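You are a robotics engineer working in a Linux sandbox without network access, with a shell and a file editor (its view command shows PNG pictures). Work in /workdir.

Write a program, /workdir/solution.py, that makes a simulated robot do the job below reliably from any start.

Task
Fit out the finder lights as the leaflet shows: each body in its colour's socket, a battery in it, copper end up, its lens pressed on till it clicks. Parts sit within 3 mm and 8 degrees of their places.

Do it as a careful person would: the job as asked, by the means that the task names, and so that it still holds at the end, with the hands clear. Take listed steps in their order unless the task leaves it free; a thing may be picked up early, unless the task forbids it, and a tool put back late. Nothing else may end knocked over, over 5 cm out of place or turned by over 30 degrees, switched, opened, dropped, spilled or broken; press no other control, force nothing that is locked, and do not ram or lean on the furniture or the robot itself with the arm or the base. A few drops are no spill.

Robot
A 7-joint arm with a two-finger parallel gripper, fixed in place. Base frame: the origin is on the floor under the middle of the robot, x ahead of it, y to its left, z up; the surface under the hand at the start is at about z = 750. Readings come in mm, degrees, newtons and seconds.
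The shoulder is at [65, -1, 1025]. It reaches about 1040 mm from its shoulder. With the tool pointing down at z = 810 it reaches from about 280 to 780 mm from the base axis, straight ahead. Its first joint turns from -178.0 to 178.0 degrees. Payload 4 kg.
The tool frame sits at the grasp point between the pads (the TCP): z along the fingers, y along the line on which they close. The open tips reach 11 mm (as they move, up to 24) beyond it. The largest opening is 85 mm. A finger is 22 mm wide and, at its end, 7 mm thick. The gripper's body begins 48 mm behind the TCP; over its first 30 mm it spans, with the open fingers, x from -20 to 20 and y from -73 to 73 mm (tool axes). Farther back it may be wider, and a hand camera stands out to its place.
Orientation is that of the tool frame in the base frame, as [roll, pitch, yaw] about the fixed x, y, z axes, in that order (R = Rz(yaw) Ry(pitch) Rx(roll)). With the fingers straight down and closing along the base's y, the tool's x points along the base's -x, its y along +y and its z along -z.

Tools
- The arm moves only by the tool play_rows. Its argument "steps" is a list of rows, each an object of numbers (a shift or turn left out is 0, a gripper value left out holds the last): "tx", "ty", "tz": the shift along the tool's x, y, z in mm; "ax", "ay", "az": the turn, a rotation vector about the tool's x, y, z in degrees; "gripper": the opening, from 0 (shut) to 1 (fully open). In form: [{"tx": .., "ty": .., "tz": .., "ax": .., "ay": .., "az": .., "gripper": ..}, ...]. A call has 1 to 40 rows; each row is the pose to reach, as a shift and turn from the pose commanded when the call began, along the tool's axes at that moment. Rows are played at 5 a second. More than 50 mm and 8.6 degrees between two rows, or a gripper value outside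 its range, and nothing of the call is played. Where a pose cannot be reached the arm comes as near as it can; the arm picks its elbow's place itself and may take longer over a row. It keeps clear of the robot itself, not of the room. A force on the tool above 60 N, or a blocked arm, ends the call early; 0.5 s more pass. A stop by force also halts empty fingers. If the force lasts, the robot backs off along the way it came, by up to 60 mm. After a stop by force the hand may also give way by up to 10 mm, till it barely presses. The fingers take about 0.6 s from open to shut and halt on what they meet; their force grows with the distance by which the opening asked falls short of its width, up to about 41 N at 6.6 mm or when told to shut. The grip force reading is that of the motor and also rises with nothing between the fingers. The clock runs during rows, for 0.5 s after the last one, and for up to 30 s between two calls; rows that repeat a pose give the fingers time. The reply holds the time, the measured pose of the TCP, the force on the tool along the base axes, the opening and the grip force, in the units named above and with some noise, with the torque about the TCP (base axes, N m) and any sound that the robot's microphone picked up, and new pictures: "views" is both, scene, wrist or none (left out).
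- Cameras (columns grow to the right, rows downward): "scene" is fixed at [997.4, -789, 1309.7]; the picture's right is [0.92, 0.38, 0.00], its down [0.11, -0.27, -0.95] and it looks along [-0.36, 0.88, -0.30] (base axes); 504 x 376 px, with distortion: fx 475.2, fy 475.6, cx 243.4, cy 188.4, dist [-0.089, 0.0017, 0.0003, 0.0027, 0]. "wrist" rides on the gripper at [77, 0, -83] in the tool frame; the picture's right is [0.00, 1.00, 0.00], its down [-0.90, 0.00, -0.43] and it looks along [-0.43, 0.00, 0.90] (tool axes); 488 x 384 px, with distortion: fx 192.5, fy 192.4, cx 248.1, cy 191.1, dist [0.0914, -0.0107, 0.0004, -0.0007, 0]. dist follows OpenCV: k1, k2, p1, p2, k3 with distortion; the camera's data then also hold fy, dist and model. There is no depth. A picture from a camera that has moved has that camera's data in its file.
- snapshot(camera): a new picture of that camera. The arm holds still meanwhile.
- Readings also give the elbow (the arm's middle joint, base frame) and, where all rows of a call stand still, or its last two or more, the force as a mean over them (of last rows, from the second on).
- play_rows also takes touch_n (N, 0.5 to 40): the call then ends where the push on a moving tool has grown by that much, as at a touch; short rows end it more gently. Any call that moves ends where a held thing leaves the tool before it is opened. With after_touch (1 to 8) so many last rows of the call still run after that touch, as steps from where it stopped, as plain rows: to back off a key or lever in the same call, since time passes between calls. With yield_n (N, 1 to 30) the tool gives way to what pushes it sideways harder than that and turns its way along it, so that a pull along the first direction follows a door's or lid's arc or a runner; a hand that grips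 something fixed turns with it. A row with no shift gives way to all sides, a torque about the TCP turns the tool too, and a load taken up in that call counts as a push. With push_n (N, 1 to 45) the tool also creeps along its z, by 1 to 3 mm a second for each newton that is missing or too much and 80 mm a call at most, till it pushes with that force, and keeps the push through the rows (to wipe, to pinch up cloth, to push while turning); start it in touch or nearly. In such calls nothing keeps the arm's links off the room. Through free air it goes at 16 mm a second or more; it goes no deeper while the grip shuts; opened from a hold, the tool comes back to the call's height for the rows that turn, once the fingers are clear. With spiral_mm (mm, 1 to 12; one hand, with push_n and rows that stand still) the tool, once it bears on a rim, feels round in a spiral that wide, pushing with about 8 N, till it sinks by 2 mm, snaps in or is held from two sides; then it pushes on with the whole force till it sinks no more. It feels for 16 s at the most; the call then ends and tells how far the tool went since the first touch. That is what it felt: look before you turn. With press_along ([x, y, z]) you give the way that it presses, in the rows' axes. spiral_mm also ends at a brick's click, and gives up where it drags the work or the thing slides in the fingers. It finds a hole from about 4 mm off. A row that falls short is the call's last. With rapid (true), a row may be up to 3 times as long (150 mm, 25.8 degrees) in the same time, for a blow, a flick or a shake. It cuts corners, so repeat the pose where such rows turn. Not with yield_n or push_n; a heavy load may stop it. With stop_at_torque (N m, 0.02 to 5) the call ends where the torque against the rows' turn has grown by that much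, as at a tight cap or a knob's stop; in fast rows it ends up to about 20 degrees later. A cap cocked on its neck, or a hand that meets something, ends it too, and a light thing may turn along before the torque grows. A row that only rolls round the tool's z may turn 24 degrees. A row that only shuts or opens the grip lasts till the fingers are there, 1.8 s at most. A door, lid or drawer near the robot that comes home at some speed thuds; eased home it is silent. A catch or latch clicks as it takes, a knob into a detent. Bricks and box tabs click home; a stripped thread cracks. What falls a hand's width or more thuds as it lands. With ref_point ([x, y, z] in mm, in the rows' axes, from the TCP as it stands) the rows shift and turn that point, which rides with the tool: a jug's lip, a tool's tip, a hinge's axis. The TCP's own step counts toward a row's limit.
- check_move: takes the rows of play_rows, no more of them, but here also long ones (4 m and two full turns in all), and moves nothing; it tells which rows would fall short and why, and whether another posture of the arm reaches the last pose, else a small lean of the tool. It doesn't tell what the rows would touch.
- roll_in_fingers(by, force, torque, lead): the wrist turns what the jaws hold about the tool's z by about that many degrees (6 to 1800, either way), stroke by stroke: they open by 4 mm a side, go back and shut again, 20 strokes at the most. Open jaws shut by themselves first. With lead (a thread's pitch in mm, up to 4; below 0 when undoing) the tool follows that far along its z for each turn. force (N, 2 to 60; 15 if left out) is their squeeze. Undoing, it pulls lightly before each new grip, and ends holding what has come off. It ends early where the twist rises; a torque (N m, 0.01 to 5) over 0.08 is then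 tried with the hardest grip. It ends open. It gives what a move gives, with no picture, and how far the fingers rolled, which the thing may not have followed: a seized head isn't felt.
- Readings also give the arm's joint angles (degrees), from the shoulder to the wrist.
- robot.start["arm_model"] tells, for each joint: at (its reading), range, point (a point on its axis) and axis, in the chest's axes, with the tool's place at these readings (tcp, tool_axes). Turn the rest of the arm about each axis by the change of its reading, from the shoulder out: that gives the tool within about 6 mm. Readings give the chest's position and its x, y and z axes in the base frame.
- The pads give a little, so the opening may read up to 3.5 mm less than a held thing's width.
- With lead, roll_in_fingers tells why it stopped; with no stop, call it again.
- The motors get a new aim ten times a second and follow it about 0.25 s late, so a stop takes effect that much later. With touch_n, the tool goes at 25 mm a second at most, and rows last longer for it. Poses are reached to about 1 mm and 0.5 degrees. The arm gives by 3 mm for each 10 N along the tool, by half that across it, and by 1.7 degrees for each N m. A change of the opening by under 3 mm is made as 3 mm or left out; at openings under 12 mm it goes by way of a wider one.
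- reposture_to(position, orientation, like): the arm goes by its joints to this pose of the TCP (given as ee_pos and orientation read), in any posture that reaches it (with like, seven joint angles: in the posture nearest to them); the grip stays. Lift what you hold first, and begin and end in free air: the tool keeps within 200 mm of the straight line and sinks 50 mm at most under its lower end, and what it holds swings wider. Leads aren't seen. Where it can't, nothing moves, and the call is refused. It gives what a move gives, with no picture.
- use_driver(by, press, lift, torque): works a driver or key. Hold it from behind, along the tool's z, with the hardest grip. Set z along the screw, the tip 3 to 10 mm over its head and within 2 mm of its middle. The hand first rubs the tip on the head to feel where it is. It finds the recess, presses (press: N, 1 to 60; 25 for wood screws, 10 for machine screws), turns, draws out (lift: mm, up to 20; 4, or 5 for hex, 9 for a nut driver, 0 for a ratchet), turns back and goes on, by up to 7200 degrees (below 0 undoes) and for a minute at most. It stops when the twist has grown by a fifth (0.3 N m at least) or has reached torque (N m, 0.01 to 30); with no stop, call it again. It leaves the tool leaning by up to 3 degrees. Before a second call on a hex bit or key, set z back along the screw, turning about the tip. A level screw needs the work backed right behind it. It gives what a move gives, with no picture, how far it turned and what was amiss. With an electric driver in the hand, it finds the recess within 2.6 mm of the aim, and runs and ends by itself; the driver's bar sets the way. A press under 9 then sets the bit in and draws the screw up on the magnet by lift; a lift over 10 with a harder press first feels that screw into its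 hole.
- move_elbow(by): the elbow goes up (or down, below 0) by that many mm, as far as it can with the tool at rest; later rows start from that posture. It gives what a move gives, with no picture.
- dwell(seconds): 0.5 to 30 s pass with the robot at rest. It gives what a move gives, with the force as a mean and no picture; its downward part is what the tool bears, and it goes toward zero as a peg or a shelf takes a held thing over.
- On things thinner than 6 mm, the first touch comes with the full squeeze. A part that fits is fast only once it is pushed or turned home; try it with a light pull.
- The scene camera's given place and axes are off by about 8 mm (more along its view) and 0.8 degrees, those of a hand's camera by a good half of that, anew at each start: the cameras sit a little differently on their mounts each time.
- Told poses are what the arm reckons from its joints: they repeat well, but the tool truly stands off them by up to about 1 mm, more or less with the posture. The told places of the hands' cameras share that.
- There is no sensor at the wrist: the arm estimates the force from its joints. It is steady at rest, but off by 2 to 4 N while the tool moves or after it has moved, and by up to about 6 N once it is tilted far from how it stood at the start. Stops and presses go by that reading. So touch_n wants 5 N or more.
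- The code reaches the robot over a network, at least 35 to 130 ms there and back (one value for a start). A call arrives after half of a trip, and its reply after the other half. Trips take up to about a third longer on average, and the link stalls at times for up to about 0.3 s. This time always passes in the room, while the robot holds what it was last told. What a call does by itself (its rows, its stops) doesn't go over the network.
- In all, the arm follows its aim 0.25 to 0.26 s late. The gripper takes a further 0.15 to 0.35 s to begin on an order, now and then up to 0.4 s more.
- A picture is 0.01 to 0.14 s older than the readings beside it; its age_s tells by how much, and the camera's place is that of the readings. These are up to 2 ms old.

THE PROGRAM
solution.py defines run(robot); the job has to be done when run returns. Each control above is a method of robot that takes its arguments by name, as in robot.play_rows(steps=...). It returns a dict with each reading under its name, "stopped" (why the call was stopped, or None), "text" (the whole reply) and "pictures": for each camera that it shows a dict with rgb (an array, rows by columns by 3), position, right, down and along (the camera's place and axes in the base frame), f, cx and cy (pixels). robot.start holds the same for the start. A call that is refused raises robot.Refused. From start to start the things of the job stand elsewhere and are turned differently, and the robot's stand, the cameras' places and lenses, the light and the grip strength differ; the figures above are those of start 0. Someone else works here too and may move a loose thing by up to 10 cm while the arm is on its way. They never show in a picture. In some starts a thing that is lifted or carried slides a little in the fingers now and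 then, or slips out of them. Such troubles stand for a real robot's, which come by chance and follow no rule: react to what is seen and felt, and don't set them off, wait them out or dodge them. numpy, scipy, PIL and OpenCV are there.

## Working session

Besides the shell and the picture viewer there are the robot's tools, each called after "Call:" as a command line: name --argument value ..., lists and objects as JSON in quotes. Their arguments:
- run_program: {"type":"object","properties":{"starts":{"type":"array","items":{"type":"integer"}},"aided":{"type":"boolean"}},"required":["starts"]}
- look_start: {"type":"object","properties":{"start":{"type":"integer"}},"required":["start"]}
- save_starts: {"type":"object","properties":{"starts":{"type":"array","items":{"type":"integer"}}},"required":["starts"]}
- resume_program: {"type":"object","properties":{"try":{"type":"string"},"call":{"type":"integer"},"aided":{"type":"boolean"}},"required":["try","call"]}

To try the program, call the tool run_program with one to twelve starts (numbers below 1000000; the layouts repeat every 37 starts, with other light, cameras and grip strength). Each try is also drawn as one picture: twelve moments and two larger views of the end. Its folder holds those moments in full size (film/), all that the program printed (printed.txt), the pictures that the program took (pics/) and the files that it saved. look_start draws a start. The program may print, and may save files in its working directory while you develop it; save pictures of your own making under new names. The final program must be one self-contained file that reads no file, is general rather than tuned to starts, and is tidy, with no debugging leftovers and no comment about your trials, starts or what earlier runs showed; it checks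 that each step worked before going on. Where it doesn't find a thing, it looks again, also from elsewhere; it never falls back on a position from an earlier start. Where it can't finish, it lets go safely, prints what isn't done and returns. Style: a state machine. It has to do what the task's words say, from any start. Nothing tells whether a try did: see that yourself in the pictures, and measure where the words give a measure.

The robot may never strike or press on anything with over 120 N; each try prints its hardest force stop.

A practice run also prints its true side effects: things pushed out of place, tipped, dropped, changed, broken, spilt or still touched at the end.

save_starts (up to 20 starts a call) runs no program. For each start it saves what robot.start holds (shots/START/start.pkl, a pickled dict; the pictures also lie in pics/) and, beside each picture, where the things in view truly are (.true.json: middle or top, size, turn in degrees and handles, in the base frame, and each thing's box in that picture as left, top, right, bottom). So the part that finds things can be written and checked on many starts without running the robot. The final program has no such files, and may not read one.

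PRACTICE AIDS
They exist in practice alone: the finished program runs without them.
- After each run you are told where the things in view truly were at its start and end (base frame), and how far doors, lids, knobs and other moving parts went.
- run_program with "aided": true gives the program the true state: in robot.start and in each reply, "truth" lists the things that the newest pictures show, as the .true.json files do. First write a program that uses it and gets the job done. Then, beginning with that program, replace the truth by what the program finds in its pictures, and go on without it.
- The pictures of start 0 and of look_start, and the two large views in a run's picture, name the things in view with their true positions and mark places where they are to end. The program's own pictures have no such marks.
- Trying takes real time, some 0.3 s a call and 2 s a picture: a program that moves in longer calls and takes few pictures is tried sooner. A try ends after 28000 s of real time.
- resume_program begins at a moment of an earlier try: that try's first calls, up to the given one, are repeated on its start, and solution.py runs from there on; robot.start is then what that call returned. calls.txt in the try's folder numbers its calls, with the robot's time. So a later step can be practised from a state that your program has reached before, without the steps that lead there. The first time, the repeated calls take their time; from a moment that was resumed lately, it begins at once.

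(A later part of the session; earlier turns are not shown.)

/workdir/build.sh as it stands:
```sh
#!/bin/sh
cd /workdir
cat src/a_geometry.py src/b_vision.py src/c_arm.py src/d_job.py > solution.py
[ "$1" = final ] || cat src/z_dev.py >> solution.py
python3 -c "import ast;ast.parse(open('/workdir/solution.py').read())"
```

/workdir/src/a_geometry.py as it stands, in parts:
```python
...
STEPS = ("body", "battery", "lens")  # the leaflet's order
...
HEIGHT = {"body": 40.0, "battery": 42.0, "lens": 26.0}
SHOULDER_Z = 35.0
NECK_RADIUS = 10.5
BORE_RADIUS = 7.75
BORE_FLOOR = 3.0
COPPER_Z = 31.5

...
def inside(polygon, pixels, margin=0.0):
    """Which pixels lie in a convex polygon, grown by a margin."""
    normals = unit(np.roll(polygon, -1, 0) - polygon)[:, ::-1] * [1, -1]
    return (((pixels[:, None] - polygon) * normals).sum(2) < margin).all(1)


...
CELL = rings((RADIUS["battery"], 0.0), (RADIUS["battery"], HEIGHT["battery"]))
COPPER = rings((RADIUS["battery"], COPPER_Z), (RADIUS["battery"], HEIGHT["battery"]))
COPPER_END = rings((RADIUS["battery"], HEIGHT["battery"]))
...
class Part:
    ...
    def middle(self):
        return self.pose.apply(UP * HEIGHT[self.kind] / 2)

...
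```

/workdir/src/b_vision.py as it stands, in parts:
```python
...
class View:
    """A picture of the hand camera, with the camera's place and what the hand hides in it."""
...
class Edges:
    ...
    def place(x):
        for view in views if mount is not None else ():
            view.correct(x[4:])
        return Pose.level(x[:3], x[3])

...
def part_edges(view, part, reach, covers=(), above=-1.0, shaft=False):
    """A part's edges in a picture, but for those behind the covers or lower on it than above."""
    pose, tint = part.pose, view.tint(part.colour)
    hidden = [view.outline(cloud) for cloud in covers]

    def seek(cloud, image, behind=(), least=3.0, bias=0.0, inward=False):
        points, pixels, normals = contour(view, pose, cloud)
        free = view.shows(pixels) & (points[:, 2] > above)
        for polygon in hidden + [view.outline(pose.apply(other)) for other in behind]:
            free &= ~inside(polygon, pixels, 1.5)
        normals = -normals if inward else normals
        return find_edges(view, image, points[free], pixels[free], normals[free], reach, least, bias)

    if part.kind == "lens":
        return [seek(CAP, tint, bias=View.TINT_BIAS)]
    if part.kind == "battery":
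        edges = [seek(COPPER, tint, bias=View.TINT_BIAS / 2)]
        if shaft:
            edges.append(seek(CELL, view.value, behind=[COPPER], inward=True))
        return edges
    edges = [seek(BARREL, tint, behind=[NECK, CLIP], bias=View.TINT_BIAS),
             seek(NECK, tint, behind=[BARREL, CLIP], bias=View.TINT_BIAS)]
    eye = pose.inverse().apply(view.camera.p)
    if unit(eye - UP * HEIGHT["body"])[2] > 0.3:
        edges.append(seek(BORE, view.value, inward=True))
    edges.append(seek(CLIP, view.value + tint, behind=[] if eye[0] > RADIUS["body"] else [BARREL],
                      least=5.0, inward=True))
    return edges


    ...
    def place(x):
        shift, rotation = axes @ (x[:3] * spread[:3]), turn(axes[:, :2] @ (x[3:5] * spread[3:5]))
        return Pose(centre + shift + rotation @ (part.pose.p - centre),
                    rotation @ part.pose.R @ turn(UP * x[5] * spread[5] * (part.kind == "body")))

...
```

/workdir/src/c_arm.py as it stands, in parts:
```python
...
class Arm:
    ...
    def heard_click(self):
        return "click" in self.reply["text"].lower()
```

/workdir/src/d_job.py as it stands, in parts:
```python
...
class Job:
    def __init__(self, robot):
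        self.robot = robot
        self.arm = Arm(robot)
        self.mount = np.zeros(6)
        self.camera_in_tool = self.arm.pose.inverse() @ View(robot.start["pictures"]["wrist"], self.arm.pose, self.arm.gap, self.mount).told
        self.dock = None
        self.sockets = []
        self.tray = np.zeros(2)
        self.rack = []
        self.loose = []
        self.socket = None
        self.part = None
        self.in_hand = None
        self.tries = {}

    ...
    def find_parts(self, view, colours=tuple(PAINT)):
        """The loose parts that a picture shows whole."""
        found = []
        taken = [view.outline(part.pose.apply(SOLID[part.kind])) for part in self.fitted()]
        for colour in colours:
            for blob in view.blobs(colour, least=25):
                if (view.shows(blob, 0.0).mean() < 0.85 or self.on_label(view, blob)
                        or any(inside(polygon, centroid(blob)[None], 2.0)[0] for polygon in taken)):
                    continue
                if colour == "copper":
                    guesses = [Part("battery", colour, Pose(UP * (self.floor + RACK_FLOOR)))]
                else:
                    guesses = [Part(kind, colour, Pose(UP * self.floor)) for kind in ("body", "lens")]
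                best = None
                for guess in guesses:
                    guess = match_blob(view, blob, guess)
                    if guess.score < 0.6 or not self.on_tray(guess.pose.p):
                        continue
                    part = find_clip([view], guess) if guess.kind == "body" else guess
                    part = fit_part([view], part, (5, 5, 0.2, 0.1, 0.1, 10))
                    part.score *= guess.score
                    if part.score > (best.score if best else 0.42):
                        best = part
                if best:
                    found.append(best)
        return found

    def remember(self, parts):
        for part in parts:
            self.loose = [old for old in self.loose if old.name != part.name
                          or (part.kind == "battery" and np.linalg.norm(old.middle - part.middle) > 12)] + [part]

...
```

View /workdir/v/a.png

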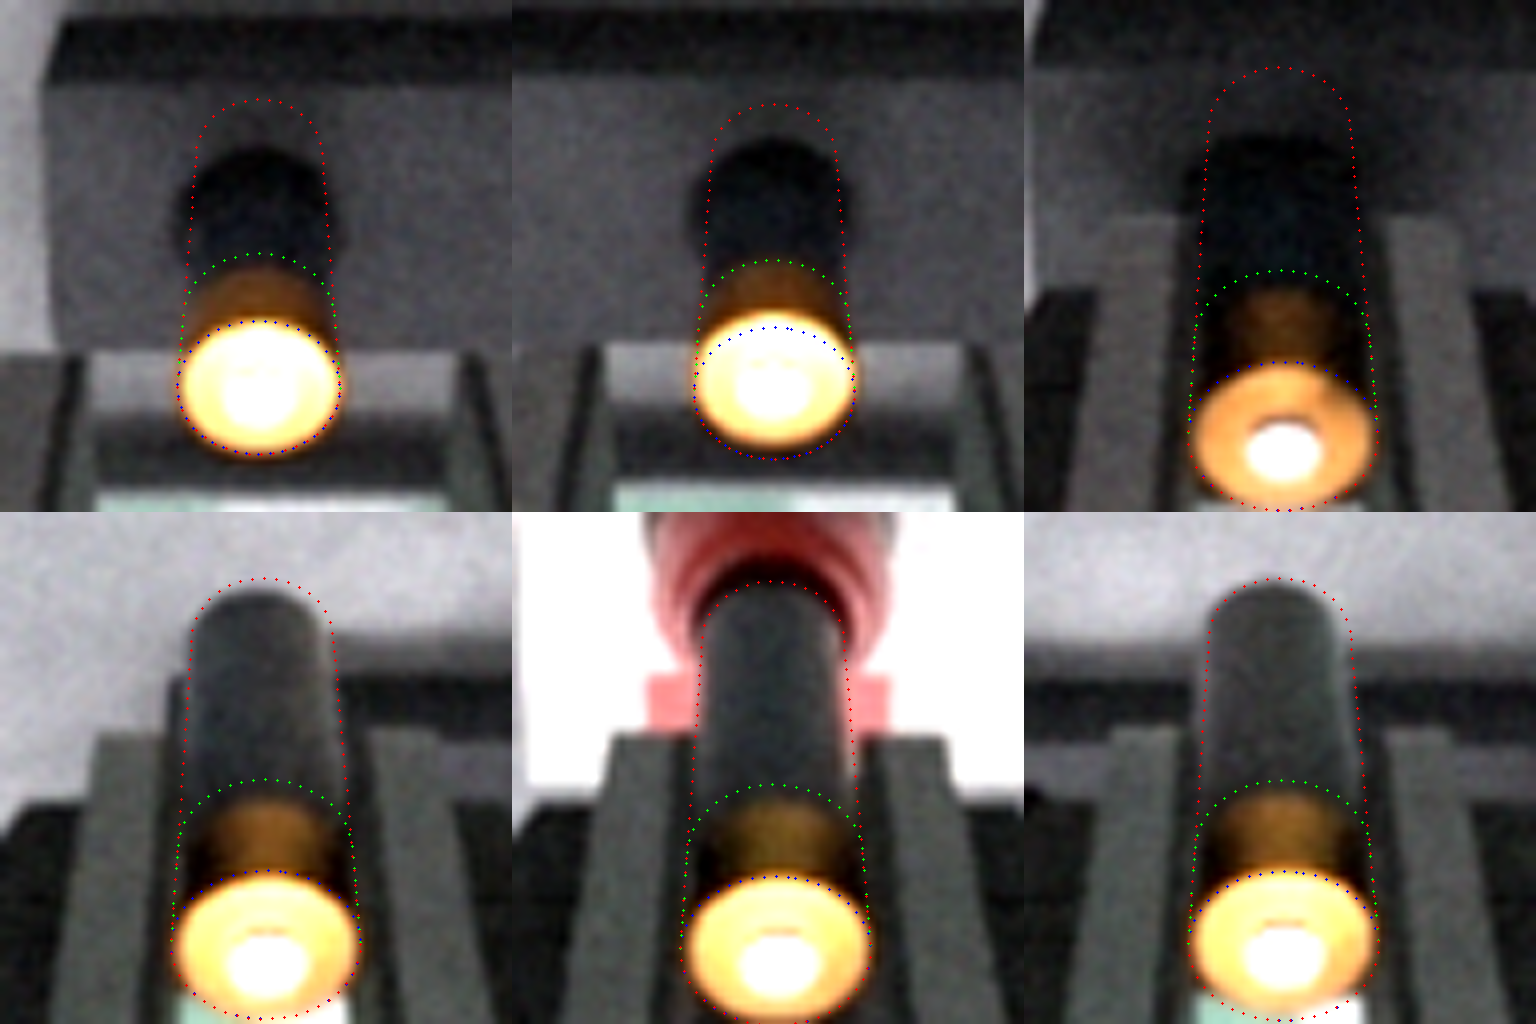

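```bash
cd /workdir && python3 - <<'EOF'
import re
a=open('src/a_geometry.py').read()
a=a.replace("BORE_FLOOR = 3.0","BORE_FLOOR = 10.5").replace("COPPER_Z = 31.5","COPPER_Z = 33.0").replace("SHOULDER_Z = 35.0","SHOULDER_Z = 35.0")
a=a.replace("""    return (((pixels[:, None] - polygon) * normals).sum(2) < margin).all(1)
""","""    in_box = ((pixels > polygon.min(0) - margin) & (pixels < polygon.max(0) + margin)).all(1)
    return in_box & (((pixels[:, None] - polygon) * normals).sum(2) < margin).all(1)
""")
open('src/a_geometry.py','w').write(a)
b=open('src/b_vision.py').read()
b=b.replace("""        edges = [seek(COPPER, tint, bias=View.TINT_BIAS / 2)]
        if shaft:
            edges.append(seek(CELL, view.value, behind=[COPPER], inward=True))
""","""        edges = [seek(COPPER_END, tint)]
        if shaft:
            edges.append(seek(CELL, view.value, behind=[COPPER], bias=-0.6, inward=True))
""")
open('src/b_vision.py','w').write(b)
c=open('src/c_arm.py').read()
c=c.replace('''        return "click" in self.reply["text"].lower()''','''        return any(line.startswith("heard") and ("snap" in line or "click" in line)
                   for line in self.reply["text"].lower().splitlines())''')
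open('src/c_arm.py','w').write(c)
d=open('src/d_job.py').read()
d=d.replace("""                best = None
                for guess in guesses:""","""                for guess in guesses:""")
d=d.replace("""                    if part.score > (best.score if best else 0.42):
                        best = part
                if best:
                    found.append(best)
        return found
""","""                    if part.score > 0.42:
                        found.append(part)
        return found

    def sort_out(self, found):
        \"\"\"The likeliest parts among rival readings: one body and one lens of a colour, each in its own place.\"\"\"
        def apart(a, b):
            return a is None or b is None or np.linalg.norm(a.middle[:2] - b.middle[:2]) > 20

        parts = []
        for socket in self.sockets:
            rivals = [[None] + [p for p in found if p.name == f"{socket.colour} {kind}" and socket.filled <= STEPS.index(kind)]
                      for kind in ("body", "lens")]
            pairs = [[p for p in pair if p] for pair in itertools.product(*rivals) if apart(*pair)]
            parts += max(pairs, key=lambda pair: sum(p.score for p in pair))
        for battery in sorted((p for p in found if p.kind == "battery"), key=lambda p: -p.score):
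            if all(apart(battery, other) for other in parts):
                parts.append(battery)
        return parts
""")
d=d.replace("""        self.loose = []
        self.remember(sorted(found, key=lambda part: part.score))
""","""        self.loose = self.sort_out(found)
""")
open('src/d_job.py','w').write(d)
EOF
./build.sh
```

```text
(no output)
```

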